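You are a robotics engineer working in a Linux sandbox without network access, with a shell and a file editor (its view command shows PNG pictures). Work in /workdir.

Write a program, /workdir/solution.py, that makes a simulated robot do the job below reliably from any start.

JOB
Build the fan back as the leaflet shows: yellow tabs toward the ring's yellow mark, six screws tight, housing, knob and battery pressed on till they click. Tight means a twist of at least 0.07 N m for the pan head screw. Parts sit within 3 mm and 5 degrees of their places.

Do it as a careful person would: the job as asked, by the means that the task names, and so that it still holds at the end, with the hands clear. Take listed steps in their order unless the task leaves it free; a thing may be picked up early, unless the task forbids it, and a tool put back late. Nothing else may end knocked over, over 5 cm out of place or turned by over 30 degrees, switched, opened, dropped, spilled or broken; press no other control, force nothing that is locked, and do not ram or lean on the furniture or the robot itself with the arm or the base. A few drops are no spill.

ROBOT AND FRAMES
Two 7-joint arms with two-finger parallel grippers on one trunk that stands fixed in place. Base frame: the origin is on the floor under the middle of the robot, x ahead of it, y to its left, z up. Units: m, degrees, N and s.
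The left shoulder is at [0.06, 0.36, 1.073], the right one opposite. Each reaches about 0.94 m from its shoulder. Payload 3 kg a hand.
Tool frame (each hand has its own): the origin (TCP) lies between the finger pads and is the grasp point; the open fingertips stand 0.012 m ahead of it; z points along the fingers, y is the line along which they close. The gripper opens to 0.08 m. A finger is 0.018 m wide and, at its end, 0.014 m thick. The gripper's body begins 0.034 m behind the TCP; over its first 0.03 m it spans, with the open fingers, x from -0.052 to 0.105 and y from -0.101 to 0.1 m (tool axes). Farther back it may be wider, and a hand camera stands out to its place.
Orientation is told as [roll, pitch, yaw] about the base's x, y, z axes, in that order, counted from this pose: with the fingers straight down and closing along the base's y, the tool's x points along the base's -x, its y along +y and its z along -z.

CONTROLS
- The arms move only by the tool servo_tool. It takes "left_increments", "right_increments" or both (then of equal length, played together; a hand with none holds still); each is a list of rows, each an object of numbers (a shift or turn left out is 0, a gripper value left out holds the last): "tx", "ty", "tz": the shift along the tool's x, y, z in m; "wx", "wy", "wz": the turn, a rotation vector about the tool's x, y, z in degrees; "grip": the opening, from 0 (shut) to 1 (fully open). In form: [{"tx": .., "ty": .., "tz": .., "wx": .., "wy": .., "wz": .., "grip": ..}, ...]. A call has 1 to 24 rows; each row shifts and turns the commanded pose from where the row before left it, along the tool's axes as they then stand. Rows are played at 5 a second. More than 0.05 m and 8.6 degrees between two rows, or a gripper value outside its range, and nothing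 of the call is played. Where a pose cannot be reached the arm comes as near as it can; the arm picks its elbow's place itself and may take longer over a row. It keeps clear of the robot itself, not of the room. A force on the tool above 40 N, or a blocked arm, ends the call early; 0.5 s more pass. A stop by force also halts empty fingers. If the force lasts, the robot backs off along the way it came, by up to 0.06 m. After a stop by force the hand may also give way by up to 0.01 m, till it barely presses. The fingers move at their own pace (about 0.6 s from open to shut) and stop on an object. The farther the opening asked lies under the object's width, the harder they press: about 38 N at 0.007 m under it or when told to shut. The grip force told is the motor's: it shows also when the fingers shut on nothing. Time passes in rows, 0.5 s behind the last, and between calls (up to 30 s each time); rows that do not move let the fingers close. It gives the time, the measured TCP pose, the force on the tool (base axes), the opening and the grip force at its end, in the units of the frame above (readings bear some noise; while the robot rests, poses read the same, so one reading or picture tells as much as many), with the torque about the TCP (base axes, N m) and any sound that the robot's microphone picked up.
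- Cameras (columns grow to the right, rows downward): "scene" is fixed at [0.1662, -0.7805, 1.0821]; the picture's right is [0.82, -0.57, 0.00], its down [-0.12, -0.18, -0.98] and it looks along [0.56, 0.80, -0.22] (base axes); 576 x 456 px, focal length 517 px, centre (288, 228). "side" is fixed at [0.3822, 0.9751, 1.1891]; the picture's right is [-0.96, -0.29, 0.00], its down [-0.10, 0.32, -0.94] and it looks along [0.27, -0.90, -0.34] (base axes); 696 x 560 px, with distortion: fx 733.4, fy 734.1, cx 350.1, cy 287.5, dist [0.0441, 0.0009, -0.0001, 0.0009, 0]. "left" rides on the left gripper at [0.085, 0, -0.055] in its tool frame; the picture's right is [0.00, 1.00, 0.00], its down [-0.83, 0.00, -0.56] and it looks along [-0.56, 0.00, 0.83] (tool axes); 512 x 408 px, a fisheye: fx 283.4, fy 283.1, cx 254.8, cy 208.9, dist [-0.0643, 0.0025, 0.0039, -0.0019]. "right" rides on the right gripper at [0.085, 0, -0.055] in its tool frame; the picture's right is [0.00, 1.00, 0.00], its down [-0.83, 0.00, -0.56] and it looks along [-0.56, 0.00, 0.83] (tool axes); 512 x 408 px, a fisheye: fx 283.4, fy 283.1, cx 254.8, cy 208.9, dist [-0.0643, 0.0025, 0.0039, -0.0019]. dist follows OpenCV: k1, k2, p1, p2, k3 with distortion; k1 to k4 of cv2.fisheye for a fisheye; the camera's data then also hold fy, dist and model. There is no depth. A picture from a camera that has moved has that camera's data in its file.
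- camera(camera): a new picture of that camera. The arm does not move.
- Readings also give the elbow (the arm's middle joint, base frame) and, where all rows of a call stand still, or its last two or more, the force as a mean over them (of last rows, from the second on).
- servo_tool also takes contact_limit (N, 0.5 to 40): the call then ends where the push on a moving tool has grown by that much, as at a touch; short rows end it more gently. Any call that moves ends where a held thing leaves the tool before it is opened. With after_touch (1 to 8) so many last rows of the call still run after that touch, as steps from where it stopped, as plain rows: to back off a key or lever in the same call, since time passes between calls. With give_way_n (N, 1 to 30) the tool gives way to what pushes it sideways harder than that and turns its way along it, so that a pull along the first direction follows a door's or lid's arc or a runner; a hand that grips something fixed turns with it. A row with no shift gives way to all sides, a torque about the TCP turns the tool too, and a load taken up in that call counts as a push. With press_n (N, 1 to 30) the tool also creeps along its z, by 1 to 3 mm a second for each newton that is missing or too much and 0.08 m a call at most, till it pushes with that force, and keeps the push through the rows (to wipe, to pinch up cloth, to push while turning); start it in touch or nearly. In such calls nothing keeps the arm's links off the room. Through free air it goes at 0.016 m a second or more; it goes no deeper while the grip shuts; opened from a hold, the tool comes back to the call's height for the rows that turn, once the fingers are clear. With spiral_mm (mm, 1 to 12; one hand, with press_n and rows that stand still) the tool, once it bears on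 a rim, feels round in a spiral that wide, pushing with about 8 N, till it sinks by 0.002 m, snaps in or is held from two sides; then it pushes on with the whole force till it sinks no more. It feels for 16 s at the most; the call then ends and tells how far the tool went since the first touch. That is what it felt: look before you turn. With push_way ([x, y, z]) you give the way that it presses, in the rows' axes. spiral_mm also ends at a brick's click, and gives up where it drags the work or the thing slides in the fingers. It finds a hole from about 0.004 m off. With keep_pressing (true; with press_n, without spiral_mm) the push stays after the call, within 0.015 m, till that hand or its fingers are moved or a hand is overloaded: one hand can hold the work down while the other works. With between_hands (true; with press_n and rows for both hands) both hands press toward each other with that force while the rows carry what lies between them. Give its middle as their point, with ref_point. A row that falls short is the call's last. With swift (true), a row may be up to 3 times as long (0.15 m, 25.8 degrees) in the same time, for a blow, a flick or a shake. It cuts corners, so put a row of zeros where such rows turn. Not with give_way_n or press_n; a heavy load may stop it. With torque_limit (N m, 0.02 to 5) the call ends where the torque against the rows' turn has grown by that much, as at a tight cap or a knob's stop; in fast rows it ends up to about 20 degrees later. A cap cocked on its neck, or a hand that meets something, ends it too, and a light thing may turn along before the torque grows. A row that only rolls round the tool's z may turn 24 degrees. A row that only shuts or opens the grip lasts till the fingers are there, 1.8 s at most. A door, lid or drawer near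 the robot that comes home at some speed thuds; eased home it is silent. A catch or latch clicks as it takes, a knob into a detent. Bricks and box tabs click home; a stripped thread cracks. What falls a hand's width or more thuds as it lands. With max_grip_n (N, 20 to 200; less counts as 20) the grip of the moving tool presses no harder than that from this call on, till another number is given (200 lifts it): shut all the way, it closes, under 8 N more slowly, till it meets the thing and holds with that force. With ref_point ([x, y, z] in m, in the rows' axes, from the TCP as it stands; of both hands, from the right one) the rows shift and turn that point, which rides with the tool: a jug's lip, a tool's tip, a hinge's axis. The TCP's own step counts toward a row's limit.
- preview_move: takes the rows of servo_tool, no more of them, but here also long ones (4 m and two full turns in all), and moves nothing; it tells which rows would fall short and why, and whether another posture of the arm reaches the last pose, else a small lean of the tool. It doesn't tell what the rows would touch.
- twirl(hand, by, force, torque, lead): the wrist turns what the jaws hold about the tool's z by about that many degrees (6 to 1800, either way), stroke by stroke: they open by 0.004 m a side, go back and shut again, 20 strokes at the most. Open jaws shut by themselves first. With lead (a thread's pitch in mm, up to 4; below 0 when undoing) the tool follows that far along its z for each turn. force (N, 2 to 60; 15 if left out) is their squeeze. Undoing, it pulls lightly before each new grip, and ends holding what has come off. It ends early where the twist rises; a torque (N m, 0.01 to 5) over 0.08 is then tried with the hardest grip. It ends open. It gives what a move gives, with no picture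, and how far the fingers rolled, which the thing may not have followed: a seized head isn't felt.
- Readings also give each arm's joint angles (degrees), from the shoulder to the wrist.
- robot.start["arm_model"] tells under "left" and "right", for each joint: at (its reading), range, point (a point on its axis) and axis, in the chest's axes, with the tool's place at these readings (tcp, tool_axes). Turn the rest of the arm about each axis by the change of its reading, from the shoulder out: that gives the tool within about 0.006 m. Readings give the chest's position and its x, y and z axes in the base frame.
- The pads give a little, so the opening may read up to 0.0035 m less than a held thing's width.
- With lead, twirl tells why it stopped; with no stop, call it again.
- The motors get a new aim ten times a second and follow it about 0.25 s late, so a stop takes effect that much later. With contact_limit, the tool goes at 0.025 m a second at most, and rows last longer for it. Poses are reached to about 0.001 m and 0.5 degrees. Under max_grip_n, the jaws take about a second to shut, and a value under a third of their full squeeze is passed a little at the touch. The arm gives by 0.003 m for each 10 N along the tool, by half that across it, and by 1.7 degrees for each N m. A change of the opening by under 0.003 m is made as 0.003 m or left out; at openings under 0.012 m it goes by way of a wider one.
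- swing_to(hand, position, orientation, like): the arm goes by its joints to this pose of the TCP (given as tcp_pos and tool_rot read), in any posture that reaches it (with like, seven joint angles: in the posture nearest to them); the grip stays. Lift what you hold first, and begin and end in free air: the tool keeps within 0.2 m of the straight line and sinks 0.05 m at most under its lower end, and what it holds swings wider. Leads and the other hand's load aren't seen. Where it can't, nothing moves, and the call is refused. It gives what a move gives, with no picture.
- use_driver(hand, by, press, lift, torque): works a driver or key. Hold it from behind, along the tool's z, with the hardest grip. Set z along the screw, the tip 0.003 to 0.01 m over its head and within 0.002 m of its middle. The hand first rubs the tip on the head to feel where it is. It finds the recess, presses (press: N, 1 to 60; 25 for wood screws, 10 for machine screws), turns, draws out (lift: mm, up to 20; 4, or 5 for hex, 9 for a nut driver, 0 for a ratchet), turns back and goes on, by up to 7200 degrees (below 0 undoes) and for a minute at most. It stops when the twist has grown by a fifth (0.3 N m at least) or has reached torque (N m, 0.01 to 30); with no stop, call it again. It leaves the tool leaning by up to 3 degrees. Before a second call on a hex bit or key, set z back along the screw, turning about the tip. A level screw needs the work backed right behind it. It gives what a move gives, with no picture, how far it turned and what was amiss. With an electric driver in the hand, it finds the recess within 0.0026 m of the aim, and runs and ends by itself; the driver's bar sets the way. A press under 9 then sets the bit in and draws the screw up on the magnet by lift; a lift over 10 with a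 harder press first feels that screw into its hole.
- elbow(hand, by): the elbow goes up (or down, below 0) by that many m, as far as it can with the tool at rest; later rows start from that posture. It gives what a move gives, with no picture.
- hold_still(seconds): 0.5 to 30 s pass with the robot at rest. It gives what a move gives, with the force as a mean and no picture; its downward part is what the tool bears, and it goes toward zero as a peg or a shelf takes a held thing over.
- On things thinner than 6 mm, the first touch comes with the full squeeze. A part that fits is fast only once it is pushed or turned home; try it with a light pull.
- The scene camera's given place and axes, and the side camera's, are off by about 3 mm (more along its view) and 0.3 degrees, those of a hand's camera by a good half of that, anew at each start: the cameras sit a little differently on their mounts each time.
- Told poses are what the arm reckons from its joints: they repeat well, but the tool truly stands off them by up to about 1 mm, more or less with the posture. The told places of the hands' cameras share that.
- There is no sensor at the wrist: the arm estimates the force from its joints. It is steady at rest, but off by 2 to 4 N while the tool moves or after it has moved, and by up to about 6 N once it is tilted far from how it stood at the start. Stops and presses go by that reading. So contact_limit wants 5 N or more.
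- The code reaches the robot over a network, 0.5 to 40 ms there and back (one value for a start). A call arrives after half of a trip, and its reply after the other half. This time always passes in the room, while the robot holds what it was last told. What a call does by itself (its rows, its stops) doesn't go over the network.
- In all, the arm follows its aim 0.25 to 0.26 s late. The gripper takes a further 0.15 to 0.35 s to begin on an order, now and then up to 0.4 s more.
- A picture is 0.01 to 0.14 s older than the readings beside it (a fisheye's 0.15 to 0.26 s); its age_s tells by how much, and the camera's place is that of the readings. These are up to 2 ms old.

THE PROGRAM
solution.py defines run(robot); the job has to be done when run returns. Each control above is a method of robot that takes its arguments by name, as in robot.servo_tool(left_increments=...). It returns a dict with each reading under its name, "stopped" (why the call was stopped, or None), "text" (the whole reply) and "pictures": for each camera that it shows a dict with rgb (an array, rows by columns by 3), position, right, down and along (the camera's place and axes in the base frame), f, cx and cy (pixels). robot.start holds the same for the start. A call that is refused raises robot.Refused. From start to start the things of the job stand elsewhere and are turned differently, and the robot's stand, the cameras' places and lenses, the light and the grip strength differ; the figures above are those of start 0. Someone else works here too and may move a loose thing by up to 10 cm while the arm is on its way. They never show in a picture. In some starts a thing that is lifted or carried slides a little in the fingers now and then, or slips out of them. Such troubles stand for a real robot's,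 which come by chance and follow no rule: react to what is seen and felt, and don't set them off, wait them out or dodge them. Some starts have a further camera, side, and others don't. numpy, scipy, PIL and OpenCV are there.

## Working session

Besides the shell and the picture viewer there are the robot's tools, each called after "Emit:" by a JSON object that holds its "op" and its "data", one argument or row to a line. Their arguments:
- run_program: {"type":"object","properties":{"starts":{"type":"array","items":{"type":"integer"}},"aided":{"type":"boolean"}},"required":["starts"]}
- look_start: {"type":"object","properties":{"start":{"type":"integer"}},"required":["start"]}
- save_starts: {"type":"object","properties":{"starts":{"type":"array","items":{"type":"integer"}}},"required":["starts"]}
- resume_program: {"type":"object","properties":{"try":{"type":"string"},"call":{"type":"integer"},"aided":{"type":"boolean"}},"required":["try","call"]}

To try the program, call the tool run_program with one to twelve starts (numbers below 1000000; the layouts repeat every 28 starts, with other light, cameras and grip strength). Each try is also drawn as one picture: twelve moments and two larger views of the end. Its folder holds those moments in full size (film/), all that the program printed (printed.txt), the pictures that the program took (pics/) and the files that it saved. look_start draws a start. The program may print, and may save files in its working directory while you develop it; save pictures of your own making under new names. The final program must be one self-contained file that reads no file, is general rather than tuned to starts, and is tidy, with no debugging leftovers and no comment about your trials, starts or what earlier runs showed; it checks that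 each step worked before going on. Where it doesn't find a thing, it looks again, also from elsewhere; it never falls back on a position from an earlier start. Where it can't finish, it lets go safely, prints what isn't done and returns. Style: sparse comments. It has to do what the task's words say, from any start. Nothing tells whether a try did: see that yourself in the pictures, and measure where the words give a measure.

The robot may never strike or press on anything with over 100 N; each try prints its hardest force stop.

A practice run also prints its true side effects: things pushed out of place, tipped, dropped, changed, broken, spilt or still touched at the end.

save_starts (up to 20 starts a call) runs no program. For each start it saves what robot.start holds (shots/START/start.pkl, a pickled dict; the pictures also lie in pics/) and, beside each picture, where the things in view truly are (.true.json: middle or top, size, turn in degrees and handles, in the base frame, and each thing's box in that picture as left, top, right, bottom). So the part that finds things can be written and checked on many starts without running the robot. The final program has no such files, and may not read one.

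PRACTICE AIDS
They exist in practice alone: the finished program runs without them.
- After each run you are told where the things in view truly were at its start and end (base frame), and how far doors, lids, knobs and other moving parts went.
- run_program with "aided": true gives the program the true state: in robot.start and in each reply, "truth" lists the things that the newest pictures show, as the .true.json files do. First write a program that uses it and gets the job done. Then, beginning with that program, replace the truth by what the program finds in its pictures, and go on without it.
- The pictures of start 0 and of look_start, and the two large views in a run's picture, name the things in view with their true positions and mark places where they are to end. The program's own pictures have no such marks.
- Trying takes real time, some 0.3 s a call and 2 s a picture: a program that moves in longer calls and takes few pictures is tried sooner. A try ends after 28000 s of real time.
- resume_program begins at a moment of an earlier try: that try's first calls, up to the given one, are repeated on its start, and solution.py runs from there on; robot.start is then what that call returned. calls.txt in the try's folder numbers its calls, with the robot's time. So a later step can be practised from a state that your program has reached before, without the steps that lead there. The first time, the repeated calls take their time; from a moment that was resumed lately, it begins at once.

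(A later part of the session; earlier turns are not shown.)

```bash
cd /workdir && ls && wc -l prog/*.py && cat prog/f_job.py
```

```text
at.py
build.py
drops.py
dry.py
e1.py
e2.py
e3.py
e4.py
ed.py
ev.py
exp
keep
lg
lgs
lib.py
lint.py
m1.py
meas.py
mont.py
pics
pp.py
prog
pv.py
runs
shots
solution.py
src
start0
sv.py
t1.py
t10.py
t11.py
t12.py
t13.py
t14.py
t15.py
t16.py
t17.py
t18.py
t19.py
t2.py
t20.py
t21.py
t22.py
t23.py
t24.py
t25.py
t26.py
t27.py
t28.py
t3.py
t30.py
t31.py
t32.py
t33.py
t34.py
t35.py
t36.py
t37.py
t38.py
t39.py
t4.py
t40.py
t41.py
t42.py
t43.py
t44.py
t45.py
t46.py
t47.py
t48.py
t49.py
t5.py
t50.py
t51.py
t52.py
t53.py
t54.py
t55.py
t56.py
t57.py
t58.py
t59.py
t6.py
t60.py
t61.py
t62.py
t63.py
t64.py
t65.py
t66.py
t67.py
t68.py
t69.py
t7.py
t8.py
t9.py
tr.py
v
w.py
   363 prog/a_geom.py
    66 prog/b_view.py
   398 prog/b_wsight.py
   198 prog/c_arm.py
   243 prog/d_plan.py
   398 prog/e_work.py
   606 prog/f_job.py
    96 prog/z_dev.py
  2368 total


# What each part is mounted on, and its pose in that.
SEATS = {
    'guard': ('ring', pose((0, 0, 0.023))), 'handle': ('guard', pose((-0.081, 0, 0.07))),
    'housing': ('guard', pose((0.014, 0, 0.0585))), 'knob': ('housing', pose((-0.036, 0, 0.024))),
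    'battery': ('housing', pose((0.021, 0, 0.024))),
}
# The mouths of the screw holes in the guard's frame.
RING_HOLES = [(x, y, 0.0065) for x, y in product((0.0919, -0.0919), repeat=2)]
HANDLE_HOLES = [(-0.07, y, 0.0723) for y in (-0.046, 0.046)]
STANDING_DEPTH, TIGHT_DEPTH = 0.008, 0.012
# The turns of the fan at which the ring's lugs clear the jig's clamps.
FAN_YAWS = (0, 180, 135, -135, 45, -45)


class Job(Workplace):
    def __init__(self, robot):
        super().__init__(robot)
        self.tight, self.mounted = set(), set()
        self.just_seen, self.in_doubt, self.refused = None, True, 0

    def build(self):
        for _ in BLOCK_HOLES:
            self.attempt(self.stand_screw_ahead)
        self.attempt(self.clear_jig)
        self.attempt(self.mount, 'guard')
        self.fasten(RING_HOLES)
        self.attempt(self.present, HANDLE_HOLES)
        self.attempt(self.mount, 'handle')
        self.fasten(HANDLE_HOLES)
        self.attempt(self.turn_fan, 0)
        for name in ('housing', 'knob', 'battery'):
            self.attempt(self.mount, name)

    def left_to_do(self):
        names = [name for name in SEATS if name not in self.mounted]
        return names + [f'{6 - len(self.tight)} of the screws'] * (len(self.tight) < 6)

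    def attempt(self, step, *arguments):
        """Does a step. After a setback it gets the hand free and looks at everything anew before it tries again."""
        for number in range(8):
            try:
                if self.in_doubt:
                    self.recover()
                    self.take_stock(0.03 * (number > 1))
                    self.in_doubt = False
                note('step', step.__name__, arguments)
                return step(*arguments)
            except Setback as setback:
                print(f'{step.__name__}: {setback}')
                self.in_doubt = True
        raise GiveUp(f'{step.__name__} keeps failing')

    def recover(self):
        """Gets the hand clear and empty."""
        hand, load = self.hand, self.load()
        if load is not None and hand.width < hand.grasp.widths[0]:
            load.put(load.pose)
            load = None
        if load is None:
            hand.grip(hand.width + 0.01)
        with suppress(Setback):
            hand.lift(0.03)
        if load is not None:
            self.put_away(load)

    def take_stock(self, scatter=0.0):
        """Looks at everything anew. A screw that vanished over a hole is taken to be in it till the driver tells."""
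        self.survey(scatter)
        guard, screw = self['guard'], self.handled
        if self.tight and guard.carrier is None:
            self.turn_fan(self.nearest_yaw())
        for hole in set(RING_HOLES + HANDLE_HOLES) - set(self.seated) if len(self.screws) == 5 else ():
            if screw and screw.kind == 'screw' and length((screw.place - apply(guard.pose, hole))[:2]) < 0.025:
                self.screws.append(screw)
                screw.put(guard.pose @ pose(hole - UP * STANDING_DEPTH), guard)

    def withdraw(self):
        """Parks the hands. What cannot be put away is set down on the spot."""
        with suppress(Setback):
            self.recover()
        with suppress(Setback):
            if self.load() is not None:
                self.hand.probe(BENCH + 0.015, 0.005, 9)
                self.let_go(self.load(), self.load().pose)
        for hand in self.hands.values():
            with suppress(Setback):
                self.park(hand)

    # Taking and leaving things

    def next_move(self, candidates, goals):
        """A thing to move, a plan for it, and whether that plan takes one of the candidates to a goal."""
        ranked = sorted(((thing, self.direct(thing, goals)) for thing in candidates),
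                        key=lambda pair: min(pair[1].cost, 9) + apart(pair[0].pose, goals[0]))
        for thing, direct in ranked:
            if direct.cost > 5 and (thing.kind in PARTS or thing in self.loose_screws()):
                other, detour = self.shifting(thing, goals)
                if detour.cost + 2.5 < direct.cost:
                    return other, detour, False
            if direct.hand:
                return thing, direct, True
        raise NoGrasp(f'no grasp suits the {candidates[0].kind}')

    def shifting(self, thing, goals, later=()):
        """The thing, or first one that is in its way, and a plan to lay that down elsewhere."""
        room = Thing('room', pose((*thing.place[:2], BENCH)), [lathe([(0, 120), (20, 120)])])
        for other in self.blockers(thing):
            detour = self.detour(other, later=[room, Thing('guard', self.fan_pose(0))])
            if detour.hand:
                return other, detour
        return thing, self.detour(thing, goals, later)

    def fetch(self, candidates, goals):
        """Takes one of the candidates in a grasp that suits a goal, shifting things on the mat first if need be."""
        for _ in range(12):
            thing, plan, straight = self.next_move(candidates, goals)
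            note('plan', thing, plan, straight)
            if self.pick_up(thing, plan):
                if straight:
                    return thing
                self.set_down(thing, plan.goal)
        raise Setback(f'the {candidates[0].kind} never came to lie well')

    def clear_jig(self):
        """Moves away what would be hard to take with the guard on the ring."""
        guard = Thing('guard', self.fan_pose(0))
        for thing in self.loose_parts()[1:] + self.loose_screws():
            for _ in range(8):
                later = self.takings(thing, [*self.all_but(thing), guard])[0].cost
                if later < 2.5 or later <= self.takings(thing, self.all_but(thing))[0].cost + 1.5:
                    break
                other, plan = self.shifting(thing, None, [guard])
                note('plan', other, plan, False)
                if plan.hand is None:
                    break
                if self.pick_up(other, plan):
                    self.set_down(other, plan.goal)

    def pick_up(self, thing, plan):
        """False if the last look shows that the plan no longer holds."""
        hand, grasp = plan.hand, plan.grasp
        self.use(hand)
        self.handled = thing
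        planned, on_floor = thing.pose @ grasp.before, thing in self.loose_screws()
        if thing.kind == 'driver':
            self.sight_driver(planned)
        elif self.just_seen != (thing, self.link.reply['clock']):
            self.confirm(self['guard'] if thing.carrier is self['guard'] else thing, planned)
            self.just_seen = thing, self.link.reply['clock']
        tool = thing.pose @ grasp.before
        if apart(tool, planned) > 0.012 or angle_between(tool, planned) > 20 or np.isinf(
                Relief(self.all_but(thing)).rate(hand, tool[None], grasp.opening)[0]):
            return False
        hand.grip(grasp.opening)
        self.descend(shifted(tool, UP * 0.002 * on_floor))
        if on_floor:
            hand.probe(tool[2, 3] - 0.0025, 0.001, 5)
            hand.follow(at_height(hand.aim, hand.pose[2, 3] + 0.0002))
        hand.grip(0)
        note('gripped', thing, grasp)
        if not grasp.widths[0] < hand.width < grasp.widths[1]:
            hand.misses.append(tool)
            if thing.kind == 'screw':
                thing.put(thing.pose)
            raise Setback(f'the grasp on the {thing.kind} failed')
        carrier, thing.carrier = thing.carrier, hand
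        thing.local, hand.grasp = inverse(grasp.after), grasp
        self.lift_off(thing, 0.075 if thing.kind == 'driver' else 0.02, carrier)
        if thing.attitude == 'handle':
            self.sight_load(hand.picture())
        return True

    def lift_off(self, thing, by, carrier=None):
        hand, height = self.hand, self.hand.aim[2, 3]
        if hand.probe(height + by, 0.005, 20):
            hand.probe(height, 0.005, 35)
            self.let_go(thing, thing.pose, carrier)
            raise Setback(f'the {thing.kind} is stuck')
        self.check_hold()

    def confirm(self, thing, near):
        carrier, sides = thing.carrier, (swivelled(near, thing.place, UP * turn) for turn in (0, 90, -90))
        if not any(self.observe(thing, side) for side in sides) or thing.carrier is not carrier:
            if thing.carrier is self['block']:
                self.screws.remove(thing)
            raise Setback(f'the {thing.kind} is not where it should be')

    def check_hold(self):
        if self.hand.width < self.hand.grasp.widths[0]:
            raise Setback(f'the {self.load().kind} slipped out')

    def placing_costs(self, thing, goals):
        return Relief(self.all_but(thing)).rate(self.hand, goals @ inverse(thing.local), release_of(self.hand.grasp))

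    def choose(self, thing, goals):
        """The index of the goal that suits the grasp on the thing best."""
        costs = self.placing_costs(thing, goals)
        if np.isinf(costs.min()):
            raise Setback(f'the {thing.kind} cannot be taken to its place')
        return np.argmin(costs + angle_between(goals, thing.pose) / 400)

    def bring(self, thing, goal, gap):
        size = radius_of(thing.solids) / 2
        self.descend(shifted(goal @ inverse(thing.local), UP * gap), apply(thing.local, [(size, 0, 0), (-size, 0, 0)]))
        self.check_hold()
        note('brought', thing, goal)

    def sink(self, thing, goal, beyond=0.002):
        """Lowers a held thing till it touches; tells how far it stays above the goal."""
        pace = {'screw': 0.0012, 'driver': 0.003}.get(thing.kind, 0.002)
        self.hand.probe((goal @ inverse(thing.local))[2, 3] - beyond, pace)
        note('sunk', thing, goal)
        return (thing.pose - goal)[2, 3]

    def dabs(self, thing, goal, play, lift, tries):
        """Lowers a held thing at spots round the goal, the likeliest first; yields how far it stays above it."""
        spots = plane_points(goal[:3, 3], (7 * play, 7 * play), play / 3, 0)[..., :2].reshape(-1, 2)
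        odds = np.exp(-length(spots - goal[:2, 3]) / play)
        self.bring(thing, goal, lift)
        for _ in range(tries):
            height = self.sink(thing, goal, 0.0045)
            odds *= 1 - 0.97 * np.exp(-(length(spots - thing.place[:2]) / (1.3 * play)) ** 4)
            yield height
            above = shifted(self.hand.aim, UP * max(lift - (thing.pose - goal)[2, 3], 0.002))
            self.hand.follow(above, shifted(above, np.append(spots[odds.argmax()] - thing.place[:2], 0)), pace=0.015)
        raise Setback(f'the {thing.kind} does not go into its place')

    def feel_in(self, thing, goal, force, spiral):
        """Pushes a held thing down, feeling round for the way in; tells how far it stays above the goal."""
        self.hand.press(force, spiral_mm=spiral)
        note('felt', thing, goal)
        return (thing.pose - goal)[2, 3]

    def let_go(self, thing, frame, carrier=None):
        self.check_hold()
        self.hand.grip(release_of(self.hand.grasp))
        thing.put(frame, carrier)
        self.hand.lift(0.045 if thing.kind == 'driver' else 0.025, 0.012)

    def set_down(self, thing, goal):
        self.bring(thing, goal, 0.008)
        if all(self.sink(thing, goal, -0.0008 if thing.kind == 'screw' else 0.006) > 0.012 for _ in range(2)):
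            raise Setback(f'the {thing.kind} does not reach the mat')
        self.let_go(thing, goal)
        if thing.kind in PARTS and goal[2, 2] < 0.9999 and not self.examine(thing, apply(goal, middle_of(thing.kind))):
            raise Setback(f'the {thing.kind} is not where it was laid')

    def put_away(self, thing):
        if thing.kind == 'driver':
            return self.return_driver()
        if self['ring'].rides_on(thing):
            return self.lower_fan(self.nearest_yaw())
        hand, relief, tool = self.hand, Relief(self.all_but(thing)), inverse(thing.local)
        if thing.kind == 'screw' or tool[2, 2] > -0.68:
            tool = pinch((0, 0, 0), 0, 20)
            tool = shifted(tool, -UP * apply(tool @ thing.local, shape_points(thing.kind))[:, 2].min(initial=0))
        for places in self.free_places(thing, relief):
            tools = np.array([levelled(place, BENCH) @ tool for place in places])
            costs = relief.rate(hand, tools, release_of(hand.grasp))
            if costs.min() < 4:
                self.travel(shifted(tools[costs.argmin()], UP * 0.06))
                if hand.probe(tools[0, 2, 3] - 0.004, 0.003, 7) and hand.aim[2, 3] > tools[0, 2, 3] + 0.014:
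                    hand.probe(tools[0, 2, 3] - 0.004, 0.003, 9)
                return self.let_go(thing, places[costs.argmin()])
        raise Setback(f'there is no room for the {thing.kind}')

    # Screws

    def stand_screw(self):
        """Stands a loose screw in the block, where it can be taken by its head."""
        block = self['block']
        holes = [hole for hole in np.array(BLOCK_HOLES) / 1000
                 if all(length((screw.local[:3, 3] - hole)[:2]) > 0.01 for screw in self.ready_screws())]
        seats = np.vstack([any_yaw(pose(hole - UP * 0.0035), 20) for hole in holes])
        screw = self.fetch(self.loose_screws(), block.pose @ seats)
        seat = seats[self.choose(screw, block.pose @ seats)]
        self.update(block, self.look(apply(block.pose, seat[:3, 3]), block.pose @ seat @ inverse(screw.local), 0.13))
        self.insert(screw, block, seat, 0.0035)
        self.confirm(screw, self.hand.aim)

    def stand_screw_ahead(self):
        with suppress(NoGrasp):
            if self.loose_screws():
                self.stand_screw()

    def rake(self, screw):
        """Draws a screw out of a place where the hand cannot take it, with the tip of the driver."""
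        driver = self['driver']
        others = [*self.all_but(screw, driver), Thing('driver', driver.pose)]
        for _ in range(12):
            start, way = self.way_out(screw, Relief(others))
< truncated lines 405-426 >
...e] * distances[:, None]
        free = np.cumprod(relief.gaps(paths[:, :, None])[1] > 0, 1)[:, 6::4]
        tools = np.array([pinch((0, 0, 0), yaw, pitch) for yaw in range(0, 360, 45) for pitch in (0, 30)])
        tools = np.array([shifted(tools, spot) for spot in paths[:, 6::4].reshape(-1, 3)]).reshape(-1, 4, 4)
        costs = np.min([relief.rate(hand, tools, 0.025) for hand in self.hands.values()], 0)
        costs = costs.reshape(*free.shape, -1).min(2)
        way = ways[np.argmin((np.minimum(costs, 9) + distances[6::4] * 30 + 20 * (1 - free)).min(1))]
        return neck - way * 0.01, way

    def insert(self, screw, base, seat, depth):
        goal, rim, slack = base.pose @ seat, depth, 0.001 + depth / 7
        for height in self.dabs(screw, goal, 0.0007, depth + 0.0025, 45):
            rim = max(rim, min(height, depth + 0.002))
            if slack < height < rim - 0.0012:
                self.feel_in(screw, goal, 5, 1.5)
                height = self.sink(screw, goal, 0.0045)
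            if height < -0.004 and base.kind == 'guard':
                raise Setback('the screw went down beside its hole')
            if height < slack:
                return self.let_go(screw, shifted(goal, UP * (depth - STANDING_DEPTH)), base)

    def hole_seats(self, hole):
        return any_yaw(pose(hole - UP * 0.007))

    def seat_screw(self, hole, via):
        """Puts a screw into the hole. If it is far from the block, the hands pass it on in the hole `via`."""
        guard, seats = self['guard'], self.hole_seats(hole)
        if hole in self.seated:
            return
        self.lay_anew(hole)
        self.stand_screw_ahead()
        if via and via not in self.seated:
            self.seat_screw(via, None)
        elif not via and not self.ready_screws():
            if not self.loose_screws():
                raise Setback('a screw is not to be seen')
            self.rake(self.loose_screws()[0])
            self.stand_screw()
        if via and self.direct(self.seated[via], guard.pose @ seats).hand is None:
            return
        screw = self.fetch([self.seated[via]] if via else self.ready_screws(), guard.pose @ seats)
        seat = seats[self.choose(screw, guard.pose @ seats)]
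        self.sight_hole(hole, self.look(apply(guard.pose, hole), guard.pose @ seat @ inverse(screw.local), 0.16))
        self.refused += 1
        self.insert(screw, guard, seat, 0.007)
        self.refused = 0

    def lay_anew(self, hole):
        """Lays the guard or the handle anew if its first screw will not go in."""
        name, holes = ('guard', RING_HOLES) if hole in RING_HOLES else ('handle', HANDLE_HOLES)
        if self.refused > 1 and not set(holes) & set(self.seated):
            self.refused = 0
            self.mounted.discard(name)
        if name not in self.mounted:
            self.mount(name)

    def ready_screws(self):
        return [screw for screw in self.screws if screw.carrier is self['block']]

    @property
    def seated(self):
        return {hole: screw for hole in RING_HOLES + HANDLE_HOLES for screw in self.screws
                if screw.carrier is self['guard'] and length(screw.local[:2, 3] - hole[:2]) < 0.01}

    def driver_goals(self, guard_pose, hole):
        return any_yaw(pose(apply(guard_pose, hole) + UP * 0.005))

    def within_reach(self, holes, guard_pose):
        """The holes that can be served with the guard in that pose: the cost, and the hole to pass the screw on in."""
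        guard, driver = self['guard'], self['driver']
        actual, guard.local = guard.local, inverse(guard.carrier.pose) @ guard_pose
        relief, guard.local = Relief(self.all_but(driver, *self.screws)), actual
        sources = np.array([self['block'].pose @ pose((0, 0, 0.012)),
                            *(guard_pose @ pose(hole - UP * STANDING_DEPTH) for hole in holes)])
        seating = np.array([[plan.cost for plan in self.plan(sources, guard_pose @ self.hole_seats(hole),
                                                             GRASPS['standing screw'], relief)] for hole in holes])
        seating[:, 1:] += seating[:, 0] + 1.5
        driving = [self.plan(driver.pose[None], self.driver_goals(guard_pose, hole), GRASPS['driver'], relief)[0].cost
                   for hole in holes]
        note('reach', yaw_of(guard_pose), seating.min(1), driving)
        return {hole: (costs.min() + cost, [None, *holes][costs.argmin()])
                for hole, costs, cost in zip(holes, seating, driving) if costs.min() < 10 and cost < 6}

    def fasten(self, holes):
        for _ in range(8):
            holes = [hole for hole in holes if hole not in self.tight]
            if not holes:
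                return
            near = self.attempt(self.present, holes)
            for hole in sorted(near, key=lambda hole: near[hole] is None):
                self.attempt(self.seat_screw, hole, near[hole])
            for hole in near:
                self.attempt(self.tighten, hole)
            self.attempt(self.return_driver)
        raise GiveUp('a screw does not stay in its hole')

    def tighten(self, hole):
        driver, guard = self['driver'], self['guard']
        if hole not in self.seated:
            return
        if driver.carrier is not None and self.placing_costs(driver, self.driver_goals(guard.pose, hole)).min() > 4:
            self.return_driver()
        if driver.carrier is None:
            self.fetch([driver], self.driver_goals(guard.pose, hole))
        hand, choice = self.hand, self.choose(driver, self.driver_goals(guard.pose, hole))
        self.bring(driver, self.driver_goals(guard.pose, hole)[choice], 0.016)
        view = hand.picture()
        self.sight_load(view)
        self.sight_hole(hole, view)
        head = self.find_recess(self.seated[hole], self.driver_goals(guard.pose, hole)[choice])
        clicked = any('click' in hand.press(14, 8)['text'] for _ in range(5) if driver.place[2] > head - 0.0088)
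        note('driven', driver, self.driver_goals(guard.pose, hole)[choice])
        home = driver.place[2] < apply(guard.pose, hole)[2] + 0.005 or driver.place[2] < head - 0.006
        askew = (apply(guard.pose, hole) - driver.place) * (1, 1, 0)
        if clicked and length(askew) > 0.003:
            driver.put(shifted(driver.pose, askew * 0.8), hand)
        self.draw_out()
        if not (clicked and home):
            raise Setback('the screw is not tight')
        self.seated[hole].local = pose(hole - UP * TIGHT_DEPTH)
        self.tight.add(hole)
        self['ring'].put(guard.pose @ inverse(SEATS['guard'][1]), guard)

    def sight_hole(self, hole, view):
        """Corrects the fan's pose from the view, most closely at that hole."""
        guard, handle = self['guard'], self['handle']
        seen = self.update(guard, view)
        solids = guard.solids + [solid.moved(handle.local) for solid in handle.solids if handle.carrier is guard]
        others = [thing for thing in self.all_but(handle) if thing is not guard]
        frame, score = fit(solids, guard.pose, [view], sliding(0.0025), others, hole, 0.03)
        note('update', guard, view, frame, score, others)
        if score > 0.55:
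            guard.put(frame, guard.carrier)
        elif not seen:
            raise Setback('a screw hole is not to be seen')

    def find_recess(self, screw, goal):
        """Dabs at a screw's head until the bit sinks into the recess; tells the height of the head."""
        hand, driver = self.hand, self['driver']
        places = plane_points(goal[:3, 3], (0.012, 0.012), 0.0005, 0)[..., :2].reshape(-1, 2)
        hand.follow(shifted(goal @ inverse(driver.local), UP * 0.012))
        target, dabs = goal[:2, 3] + 0.003 * hand.aim[:2, 1], []
        tip = driver.place
        for _ in range(24):
            hand.follow(shifted(hand.aim, np.append(target - tip[:2], 0)))
            touched = hand.probe((goal @ inverse(driver.local))[2, 3] - 0.0035, 0.0015, 5)
            tip = driver.place
            note('dab', np.round((tip - goal[:3, 3]) * 1000, 1), touched)
            dabs.append((tip[:2], tip[2] if touched else 0))
            head, odds = max(BENCH, *(height for _, height in dabs)), np.exp(-length(places - goal[:2, 3]) / 0.0012)
            if head < goal[2, 3] - 0.002:
                if len(dabs) == 6:
                    self.screws.remove(screw)
                    raise Setback('there is no screw in the hole')
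                head = goal[2, 3] + 0.0047
            elif 0.0011 < head - dabs[-1][1] < 0.0043:
                return head
            for place, height in dabs:
                nearest, farthest = [(1.3, 5.6), (0, 1.3), (5, 99)][np.digitize(head - height, (0.0011, 0.0043))]
                odds[np.abs(length(places - place) * 2000 - nearest - farthest) > farthest - nearest] *= 0.03
            target = places[ndimage.gaussian_filter(odds.reshape(49, 49), 1.5).argmax()]
            hand.lift(max(head, goal[2, 3] + 0.005) + 0.004 - tip[2])
        raise Setback('the bit did not find the recess')

    def draw_out(self):
        """Turns the bit back to the middle of its play before lifting it, or else it would take the fan along."""
        hand, tip, down = self.hand, self['driver'].place, self.hand.pose[2, 3]
        for _ in range(4):
            hand.lift(0.006)
            hand.follow(swivelled(hand.aim, tip, UP * 10))
            before = hand.picture()
            hand.follow(*(shifted(swivelled(hand.aim, tip, UP * (step % 2 * 2)), UP * 0.0025 * step)
                          for step in range(1, 9)))
            if not rose_with_bit(before, hand.picture()):
                return
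            hand.probe(down - 0.002)
            hand.press(14)
        raise GiveUp('the bit sticks in a screw')

    def return_driver(self):
        driver, goal = self['driver'], self['stand'].pose @ DRIVER_SEAT
        if driver.carrier is not None:
            next(height for height in self.dabs(driver, goal, 0.002, 0.068, 24) if height < 0.022)
            self.let_go(driver, goal)

    # The fan and its parts

    def fan_pose(self, yaw):
        return self['jig'].pose @ flat((0, 0, 0.012), yaw) @ SEATS['guard'][1]

    def nearest_yaw(self):
        return min(FAN_YAWS, key=lambda yaw: angle_between(self.fan_pose(yaw), self['guard'].pose))

    def present(self, holes):
        """Turns the fan in its jig if that brings more of the holes within reach; tells which are."""
        near = self.within_reach(holes, self['guard'].pose)
        if self.tight and sum(cost < 7 for cost, _ in near.values()) < len(holes):
            reached = {yaw: self.within_reach(holes, self.fan_pose(yaw)).values() for yaw in FAN_YAWS}
            self.turn_fan(max(FAN_YAWS, key=lambda yaw: sum(30 - cost for cost, _ in reached[yaw])))
            near = self.within_reach(holes, self['guard'].pose)
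        if not near:
            raise GiveUp('a screw hole is out of reach')
        limit = 7 if len(near) == len(holes) and max(cost for cost, _ in near.values()) < 7 else 4
        easiest = sorted(near, key=lambda hole: near[hole][0])[:2]
        return {hole: via for hole, (cost, via) in near.items() if cost < limit or hole in easiest}

    def turn_fan(self, yaw):
        guard, goal = self['guard'], self.fan_pose(yaw)
        if angle_between(goal, guard.pose) > 20 or guard.carrier is None:
            choices = [grasp for grasp in GRASPS['guard'] if 'handle' not in self.mounted or grasp.before[0, 0] > 0.5]
            plan = self.plan(guard.pose[None], goal[None], choices, Relief(self.all_but(guard)))[0]
            note('plan', guard, plan, True)
            if plan.hand is None or not self.pick_up(guard, plan):
                raise Setback('no grasp suits the fan')
            self.lower_fan(yaw)

    def lower_fan(self, yaw):
        guard, goal = self['guard'], self.fan_pose(yaw)
        self.nestle(guard, goal, 0.022)
        self.let_go(guard, goal, self['jig'])
        self.observe(guard, self.hand.aim)

    def nestle(self, thing, goal, lift):
        for height in self.dabs(thing, goal, 0.0022, lift, 12):
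            if height > 0.0018:
                self.feel_in(thing, goal, 6, 3)
                height = self.sink(thing, goal)
            if height < 0.0018:
                return

    def mount(self, name):
        part, base, seat = self[name], self[SEATS[name][0]], SEATS[name][1]
        seats = any_yaw(seat) if name == 'knob' else seat[None]
        if name == 'guard':
            self.sight_ring()
        self.fetch([part], base.pose @ seats)
        seat = seats[self.choose(part, base.pose @ seats)]
        if name != 'guard':
            tool = base.pose @ seat @ inverse(part.local)
            self.update(base, self.look(tool[:3, 3], tool, 0.13))
        {'guard': self.lay_guard, 'handle': self.lay_handle}.get(name, self.snap_on)(part, base, seat)
        self.mounted.add(name)

    def lay_guard(self, guard, ring, seat):
        goal = ring.pose @ seat
        self.nestle(guard, goal, 0.012)
        self.let_go(guard, goal, self['jig'])
        if not self.observe(guard, upright(self.hand.aim)) or apart(guard.pose, goal) > 0.012:
            guard.put(guard.pose)
            raise Setback('the guard is not on the ring')

    def lay_handle(self, handle, guard, seat):
        self.nestle(handle, guard.pose @ seat, 0.012)
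        self.let_go(handle, guard.pose @ seat, guard)
        view = self.close_up(handle, upright(self.hand.aim))
        if not self.update(handle, view):
            handle.put(handle.pose)
            raise Setback('the handle is not on the guard')
        others = [thing for thing in self.all_but() if thing is not guard]
        tabs = fit(guard.solids, guard.pose, [view], sliding(0.005, 3), others, seat[:3, 3], 0.075)[0]
        off = inverse(tabs @ seat) @ handle.pose
        note('handle off', off[:2, 3].round(4), yaw_of(off).round(1))
        if abs(off[0, 3]) > 0.0018 or abs(yaw_of(off)) > 3.5:
            handle.local = seat @ flat((off[0, 3], 0, 0), yaw_of(off))
            raise Setback('the feet of the handle are not in their pockets')
        handle.local = seat

    def snap_on(self, part, base, seat):
        goal = base.pose @ seat
        self.bring(part, goal, 0.019 if part.kind == 'housing' else 0.012)
        self.link.sounds = ''
        self.sink(part, goal, 0)
        for _ in range(4):
            if (part.pose - goal)[2, 3] > 0.004:
                self.feel_in(part, goal, 28, 4)
            else:
                self.hand.press(30, 10)
            self.hand.ease()
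            note('felt', part, goal)
            if 'snap' in self.link.sounds:
                return self.let_go(part, goal, base)
        raise Setback(f'the {part.kind} did not click')


def run(robot):
    job = Job(robot)
    try:
        job.build()
    except Exception as reason:
        note('error', traceback.format_exc()[-900:])
        print(f'Stopped: {reason}. Not done: {", ".join(job.left_to_do())}.')
    job.withdraw()
```

```bash
cd /workdir && cat prog/e_work.py
```

```text
PARKING = {'left': pose((0.32, 0.58, 1.15), tool_axes(0)), 'right': pose((0.32, -0.58, 1.15), tool_axes(0))}
BAR = (-0.011, 0, 0.04)
ABOUT_BAR = swivelled(np.eye(4), BAR, UP * 180)

# Rounds of pictures: the hand, its camera's x and y from the middle of the search, the tool's yaw and pitch.
RING_SEARCH = [
    [('left', -0.08, 0.2, 0, 10), ('right', -0.08, -0.2, 0, 10), ('right', 0.05, -0.1, 90, 25)],
    [('right', -0.15, -0.4, 0, 15), ('right', 0.2, -0.3, 120, 25),
     ('left', -0.15, 0.4, 0, 15), ('left', 0.2, 0.2, -120, 25)],
]
PART_SEARCH = [
    [('left', -0.05, 0.3, 0, 20), ('left', 0.1, 0.4, -110, 20), ('right', -0.2, -0.4, 0, 15),
     ('right', -0.2, -0.1, 0, 15), ('right', 0, -0.45, 80, 15), ('right', 0, -0.15, 90, 25),
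     ('right', 0.15, -0.05, 180, 30), ('right', 0.15, -0.25, 170, 30)],
    [('right', 0.2, -0.5, 130, 25), ('right', 0.02, -0.32, 180, 30), ('right', -0.15, -0.25, 90, 30),
     ('right', -0.1, -0.52, 45, 25), ('right', -0.05, 0, 0, 30), ('left', -0.2, 0.15, 0, 25),
     ('left', 0.15, 0.2, -170, 30)],
]


class Workplace:
    """What is where, and how the hands get about."""

    def __init__(self, robot):
        self.link = Link(robot)
        self.hands = {side: Hand(self.link, side) for side in PARKING}
        self.hand = self.hands['right']
        self.things = {kind: Thing(kind) for kind in ('jig', 'ring', 'block', 'stand', 'driver', *PARTS)}
        self.screws = []
        self.floor = self.foreign = self.handled = None
        self.random = np.random.default_rng(0)

    def __getitem__(self, name):
        return self.things[name]

    def all_but(self, *these):
        return [thing for thing in (*self.things.values(), *self.screws) if not any(map(thing.rides_on, these))]

    def load(self):
        return next((thing for thing in self.all_but() if thing.carrier is self.hand), None)

    def loose_screws(self):
        return [screw for screw in self.screws if screw.carrier is None]

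    def loose_parts(self):
        return [self[name] for name in PARTS if self[name].carrier is None]

    # Moving

    def use(self, hand):
        for other in self.hands.values():
            if other is not hand:
                self.park(other)
        self.hand = hand

    def nearest_hand(self, point):
        """Calls on the hand that is nearest to the point, and tells an easy pose for it there."""
        self.use(min(self.hands.values(), key=lambda hand: length(hand.chain.shoulder - point)))
        return pose(point, tool_axes(self.hand.chain.bearing(pose(point)), -15))

    def park(self, hand):
        if apart(hand.aim, PARKING[hand.side]) > 0.02:
            self.hand = hand
            self.travel(PARKING[hand.side])

    def travel(self, goal):
        hand, others = self.hand, self.all_but(self.hand)
        held = [apply(inverse(hand.pose) @ thing.pose, shape_points(thing.kind)) + (0, 0, sag)
                for thing in self.all_but() if thing not in others for sag in (0, 0.01)]
        points = np.vstack([HAND_POINTS, finger_points(hand.width), *held])
        route = Relief(others, BENCH + 0.037).route(hand, goal, points)
        note('route', route, goal)
        try:
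            hand.follow(route[0][0])
            for tool, joints in route[1:]:
                hand.swing(tool, joints)
            hand.follow(goal, pace=0.018)
        except Setback as setback:
            hand.misses += [goal] * ('left the tool' not in str(setback))
            raise

    def descend(self, tool, points=((0, 0, 0.012),)):
        """Brings the hand over the pose and then carefully down to it."""
        hand = self.hand
        if length((tool - hand.aim)[:2, 3]) < 0.006 and angle_between(tool, hand.aim) < 4:
            hand.follow(at_height(tool, hand.aim[2, 3]))
        else:
            self.travel(shifted(tool, UP * 0.05))
        for gap, pace, force in ((0.012, 0.005, 11), (0, 0.003, 9)):
            if hand.probe(tool[2, 3] + gap, pace, force):
                hand.misses.append(tool)
                hand.lift(0.03)
                raise Setback('the hand met something on its way down')
            hand.settle(points)

    # Looking

    def overlook(self, centre, side, x, y, yaw, pitch):
        self.use(self.hands[side])
        tool = pose((centre[0] + x, centre[1] + y, BENCH + 0.37), tool_axes(yaw, pitch)) @ pose(-LENS[:3, 3])
        outward = (tool[:3, 3] - self.hand.chain.shoulder) * (1, 1, 0)
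        tools = np.array([shifted(tool, outward * (0.55 / length(outward) - 1) * t) for t in np.linspace(0, 1, 20)])
        self.travel(tools[self.hand.chain.solve(tools, spare=8)[1].argmax()])
        self.hand.open_wide()
        return self.hand.picture()

    def tour(self, centre, stops, scatter=0.0):
        for stop in stops:
            with suppress(NoRoom):
                yield self.overlook(self.random.normal(centre, scatter), *stop)

    def look(self, point, near, height=0.14):
        """A picture of the point from that height, with the hand turned as in `near` if that gives a clear view."""
        hand, load = self.hand, self.load()
        axes = [near[:3, :3]]
        if load is None or load.kind == 'screw':
            axes += [tool_axes(yaw, pitch) for yaw in range(0, 360, 30) for pitch in (-30, -15, 0, 25)]
        tools = np.array([pose(near[:3, 3], turned) for turned in axes])
        eyes = apply(tools, LENS[:3, 3])
        tools[:, 2, 3] += np.maximum(point[2] + height - eyes[:, 2], 0.035 if load else 0.05)
        extra = np.repeat((0, 0.05, 0.11, 0.18), len(tools))
        tools, relief = shifted(np.tile(tools, (4, 1, 1)), np.outer(extra, UP)), Relief(self.all_but(hand))
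        sight = point + (apply(tools, LENS[:3, 3]) - point)[:, None] * np.linspace(0.06, 0.9, 30)[:, None]
        costs = np.minimum(relief.rate(hand, tools, hand.width if load else 0.08), 40) / 2
        costs += angle_between(tools, near) / 45 + 8 * (relief.gaps(sight)[1] < 0) + 50 * extra
        self.travel(tools[costs.argmin()])
        if load is None:
            hand.open_wide()
        return hand.picture()

    def close_up(self, thing, near):
        corners = apply(thing.pose, shape_points(thing.kind))
        top = np.append(corners.mean(0)[:2], corners[:, 2].max())
        return self.look(top, near, 0.13 + radius_of(thing.solids) * 0.6)

    def observe(self, thing, near):
        """Looks at a thing and corrects its pose; tells whether it is still about where it was."""
        return self.update(thing, self.close_up(thing, near))

    def update(self, thing, view):
        """Corrects a thing's pose from the view; tells whether it was seen."""
        others = [other for other in self.all_but() if other is not thing]
        if thing.kind == 'screw':
            support = self.support_of(thing)
            if support is self['block']:
                self.update(support, view)
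            frame, score = fit_screw(view, apply(thing.pose, (0, 0, 0.012)), support,
                                     [other for other in others if other is not support], thing.attitude)
            seen = score > 0.7
            if seen:
                thing.carrier = self['block'] if attitude('screw', frame) == 'standing screw' else None
        else:
            guesses = [thing.pose] + [thing.pose @ ABOUT_BAR] * (thing.kind == 'handle' and not thing.fallen)
            frame, score = max((fit(thing.solids, guess, [view], sliding(0.005, 4 * (thing.kind != 'knob')), others)
                                for guess in guesses), key=lambda result: result[1])
            seen = score > 0.42
            if seen and thing.kind == 'battery' and thing.carrier is None and label_is_reversed(view, frame):
                frame = frame @ flat((0, 0, 0), 180)
        note('update', thing, view, frame, score, others)
        if seen:
            thing.put(frame, thing.carrier)
        return seen

    def sight_load(self, view):
        """Corrects the pose of the driver or the handle if it has clearly swung between the pads."""
        load = self.load()
        x, y = load.pose[:3, :2].T
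        if load.kind == 'driver':
            motions = [(*x * .005, 0, 0, 0), (*y * .003, 0, 0, 0), (0, 0, 0, *y * 4), (0, 0, 0, *x)]
            frame, score = fit(load.solids, load.pose, [view], motions, pivot=inverse(load.local)[:3, 3])
            swung = apart(frame, load.pose) > 0.011
        else:
            shifts = [(*x * .0012, 0, 0, 0), (*y * .004, 0, 0, 0), (*UP * .001, 0, 0, 0)]
            (frame, score), (_, unswung) = (
                fit(load.solids, load.pose, [view], [(0, 0, 0, *y * most), *shifts], pivot=BAR) for most in (28, 2))
            swung = score > unswung + 0.08
        note('held', load, view, frame, score, swung)
        if score > 0.42 and swung:
            load.put(frame, self.hand)

    def sight_driver(self, near):
        """Corrects the pose of the driver in its stand."""
        driver, stand = self['driver'], self['stand']
        view = self.look(apply(driver.pose, (0, 0, 0.22)), near, 0.06)
        self.update(stand, view)
        square = levelled(stand.pose @ DRIVER_SEAT, driver.place[2])
        frame, score = fit(driver.solids, square, [view], np.diag([0, 0, 0, 2.5, 2.5, 20])[3:], [stand], UP * 0.03)
        if score < 0.42:
            raise Setback('the driver is not in its stand')
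        turned = wrap(yaw_of(frame) - yaw_of(square))
        driver.put(square @ flat((0, 0, 0), turned * (abs(turned) > 3)))

    def supports(self):
        """What a screw may lie on; None is the mat."""
        fan = [self['guard']] * (self['guard'].carrier is self['jig']) + [self['ring']]
        return [None, self['block'], self['jig'], *fan, self['stand']]

    def support_of(self, screw):
        height = apply(screw.pose, (0, 0, 0.013))[2] - 0.004
        return min(self.supports(), key=lambda support: abs(top_of(support) - height))

    def locate(self, thing, views, centre, half, floor=BENCH):
        if thing.lost:
            thing.put(find(thing.kind.replace('stand', 'full stand'), views, centre, half, floor, self.all_but()))

    def find_ring(self, scatter):
        ring, jig, views = self['ring'], self['jig'], []
        for hand in self.hands.values():
            self.hand = hand
            hand.lift(max(BENCH + 0.33 - hand.aim[2, 3], 0))
            hand.open_wide()
            hand.lens_shift = hand.lens_shift + lens_shift(hand.picture())
            views.append(hand.picture())
        for stops in RING_SEARCH:
            views += self.tour((0.62, 0.05), stops, scatter)
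            self.locate(ring, views, (0.62, 0.05), (0.45, 0.5), BENCH + 0.012)
            if not ring.lost:
                view = self.sight_ring()
                jig.put(at_height(ring.pose, BENCH))
                self.update(jig, view)
                return
        raise Setback('the ring is not to be seen')

    def sight_ring(self):
        view = self.overlook(self['ring'].place, 'left', -0.05, 0, 0, 10)
        self.update(self['ring'], view)
        return view

    def survey(self, scatter=0.0):
        """Finds anew everything that lies loose, and the first time also what stands fixed."""
        if self['jig'].lost:
            self.find_ring(scatter)
        for part in self.loose_parts():
            part.put(NOWHERE)
        self.screws = [screw for screw in self.screws if screw.carrier]
        middle, views = self['jig'].place[:2], []
        left, right, whole = (middle + (0, 0.3), (0.35, 0.4)), (middle - (0, 0.3), (0.35, 0.35)), (middle, (0.35, 0.65))
        for again, stops in enumerate(PART_SEARCH):
            views += self.tour(middle, stops, scatter)
            for name in ('stand', 'block', *PARTS):
                self.locate(self[name], views, *(whole if again else left if name == 'guard' else right))
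            if self['driver'].lost and not self['stand'].lost:
                self['driver'].put(self['stand'].pose @ DRIVER_SEAT)
            for part in self.loose_parts():
                if part.lost and again:
                    spots = stray_spots(part.kind, views, middle + (0.04, 0), (0.245, 0.56), self.all_but(part))
                    any(self.examine(part, spot, views) for spot in spots)
                elif part is self.handled and not part.lost:
                    self.examine(part, apply(part.pose, middle_of(part.kind)), views)
            missing = [thing.kind for thing in self.all_but() if thing.lost]
            if not missing:
                self.map_floor(views)
                self.find_screws(views, *whole)
                if len(self.screws) == 6:
                    return
        if missing:
            raise Setback(f'not to be seen: {", ".join(missing)}')

    def examine(self, part, spot, views=()):
        """Looks from three sides at a part that may lie in any attitude; tells whether it was found."""
        bearing, close_ups = tool_angles(self.nearest_hand(spot))[2], []
        for yaw in (-80, 0, 80):
            near = pose(spot, tool_axes(bearing + yaw, 10))
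            with suppress(NoRoom):
                close_ups.append(self.look(spot, near, 0.17 + radius_of(part.solids) / 2))
        if not close_ups:
            return False
        frame = find_stray(part.kind, list(views), close_ups, spot, self.all_but(part), self.random)
        note('examined', part, frame)
        if frame is not NOWHERE:
            part.put(frame)
        return frame is not NOWHERE

    def map_floor(self, views):
        if self.floor is None:
            self.floor = plane_points(self['jig'].place, (0.45, 0.7), 0.005, BENCH)
            self.foreign = off_mat(views, self.floor, self.all_but())
            wedges = backdrop(self.floor, self.foreign, self['jig'].place[0] + 0.16)
            self.things['backdrop'] = Thing('backdrop', np.eye(4), wedges)

    def find_screws(self, views, centre, half):
        found = []
        for support in self.supports():
            others = [thing for thing in self.all_but() if thing is not support]
            region = (centre, half) if support is None else (support.place, (radius_of(support.solids),) * 2)
            if len(self.screws) + sum(score > 0.85 for _, score in found) < 6:
                found += [max((fit_screw(view, spot, support, others) for view in best_views(views, spot)),
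                              key=lambda result: result[1], default=(None, 0))
                          for spot in screw_spots(views, *region, support, others)[:9]]
        found.sort(key=lambda result: -result[1])
        note('screws', found)
        for frame, score in found:
            if score > 0.6 and len(self.screws) < 6:
                screw = Thing('screw', frame)
                screw.put(frame, self['block'] if attitude('screw', frame) == 'standing screw' else None)
                sure = score > 0.87 and self.support_of(screw) in (None, self['block'])
                with suppress(NoRoom):
                    if (sure or self.observe(screw, self.nearest_hand(screw.place))) and all(
                            length(apply(screw.pose - other.pose, (0, 0, 0.012))) > 0.005 for other in self.screws):
                        self.screws.append(screw)

    # Choosing grasps

    def plan(self, starts, goals, choices, relief):
        """For each start the cheapest way to take the thing from there to one of the goals."""
        best = [NO_PLAN] * len(starts)
        for hand in self.hands.values() if choices else ():
            leaving = relief.rate_grasps(hand, goals, choices, placing=True)
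            usable = np.flatnonzero(np.isfinite(leaving.min(0)))
            if len(usable):
                costs = relief.rate_grasps(hand, starts, [choices[k] for k in usable])
                costs += [leaving[:, k].min() + choices[k].cost + 0.6 * (hand is not self.hand) for k in usable]
                for number, k in enumerate(costs.argmin(1)):
                    if costs[number, k] < best[number].cost:
                        goal = goals[leaving[:, usable[k]].argmin()]
                        best[number] = Plan(costs[number, k], hand, choices[usable[k]], goal)
        return best

    def free_places(self, thing, relief):
        """For each of some free spots on the mat, the nearest and roomiest first, the poses the thing can rest in."""
        x, y = np.moveaxis(relief.cells(self.floor), -1, 0)
        room = ndimage.distance_transform_edt(relief.layers[0][x, y] < BENCH + 0.001) * 0.005
        room[ndimage.distance_transform_edt(~self.foreign) * 0.005 < max(radius_of(thing.solids), 0.035)] = 0
        costs = length(self.floor - (thing.place + self['block'].place) / 2) - 2.5 * np.minimum(room, 0.09)
        costs[room < radius_of(thing.solids) * 0.8 + 0.02] = np.inf
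        for _ in range(30):
            if np.isfinite(costs.min()):
                spot = self.floor.reshape(-1, 3)[costs.argmin()]
                costs[length(self.floor - spot) < 0.04] = np.inf
                places = any_yaw(lying_screw(spot) if thing.kind == 'screw' else pose(spot), 30)
                places = places[relief.gaps(apply(places, shape_points(thing.kind)))[2] > -0.001]
                if len(places):
                    yield places

    def direct(self, thing, goals):
        return self.plan(thing.pose[None], goals, GRASPS.get(thing.attitude), Relief(self.all_but(thing)))[0]

    def takings(self, thing, others):
        """The best few ways to take the thing in order to shift it. In a tight spot they are bred from near misses."""
        kind, relief, plans = thing.attitude, Relief(others), [NO_PLAN]
        for hand in sorted(self.hands.values(), key=lambda hand: length(hand.chain.shoulder - thing.place)):
            throws = self.random.uniform(-1, 1, (600, 12))
            for survivors in (0, 150, 100, 70, 50, 30, 15, 15):
                drawn = [(grasp, dice) for dice in throws if (grasp := rough_grasp(kind, dice))]
                if not drawn:
                    break
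                tools, _, widths, openings, risks = map(np.array, zip(*(grasp for grasp, _ in drawn)))
                trial = hand, thing.pose @ tools, openings, widths[:, 0] + 0.004
                costs = relief.rate(*trial) + risks
                plans += [Plan(cost, hand, grasp, None) for cost, (grasp, _) in zip(costs, drawn)]
                plans = sorted(plans, key=lambda plan: plan.cost)[:8]
                if plans[0].cost < 2.5:
                    return plans
                costs = np.minimum(costs, 8 + risks + relief.misfit(*trial))
                parents = [drawn[k][1] for k in costs.argsort()[:survivors] if costs[k] < np.inf]
                if parents:
                    throws = self.random.normal(self.random.choice(parents, 1500), 0.08 + survivors / 1200).clip(-1, 1)
                elif survivors:
                    break
                else:
                    throws = self.random.uniform(-1, 1, (6000, 12))
        return plans

    def blockers(self, thing):
        """The loose things that are in the way of a much easier grasp on the thing."""
        loose = [other for other in self.loose_parts() + self.loose_screws() if other is not thing]
        hemmed_in = self.takings(thing, self.all_but(thing))[0]
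        freed = self.takings(thing, self.all_but(thing, *loose))[0] if hemmed_in.cost > 3.5 else hemmed_in
        if freed.cost + 2 >= hemmed_in.cost:
            return []
        costs = [Relief(others).rate(freed.hand, thing.pose[None] @ freed.grasp.before, freed.grasp.opening)[0]
                 for others in [[]] + [[other] for other in loose]]
        return [other for other, cost in zip(loose, costs[1:]) if cost > costs[0] + 1]

    def detour(self, thing, goals=None, later=()):
        """A plan to lay the thing where it can be taken again, for one of the goals and with the later things there."""
        now, then = Relief(self.all_but(thing)), Relief([*self.all_but(thing), *later])
        takings = [plan for plan in self.takings(thing, self.all_but(thing)) if plan.cost < np.inf]
        best = NO_PLAN
        if thing.fallen:
            legs = [self.plan(thing.pose[None], places @ tipping(thing.attitude, grasp.after)[1], [grasp], now)[0]
                    for places in islice(self.free_places(thing, then), 6) for _, _, grasp, _ in takings[:4]]
            return min(legs, key=lambda leg: leg.cost, default=best)
        for number, places in enumerate(self.free_places(thing, then) if takings else ()):
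            choices = GRASPS[attitude(thing.kind, places[0])]
            onward = [leg.cost for leg in self.plan(places, places if goals is None else goals, choices, then)]
            if thing.kind == 'screw':
                onward += ndimage.uniform_filter1d(np.minimum(onward, 7), 3, mode='wrap')
            for k in np.argsort(onward)[:3]:
                if onward[k] < best.cost:
                    leg = self.plan(thing.pose[None], places[k:k + 1], [plan.grasp for plan in takings], now)[0]
                    if leg.cost + onward[k] + number / 20 < best.cost:
                        best = leg._replace(cost=leg.cost + onward[k] + number / 20)
            if best.cost < takings[0].cost + 1.5 + number / 4:
                break
        return best
```

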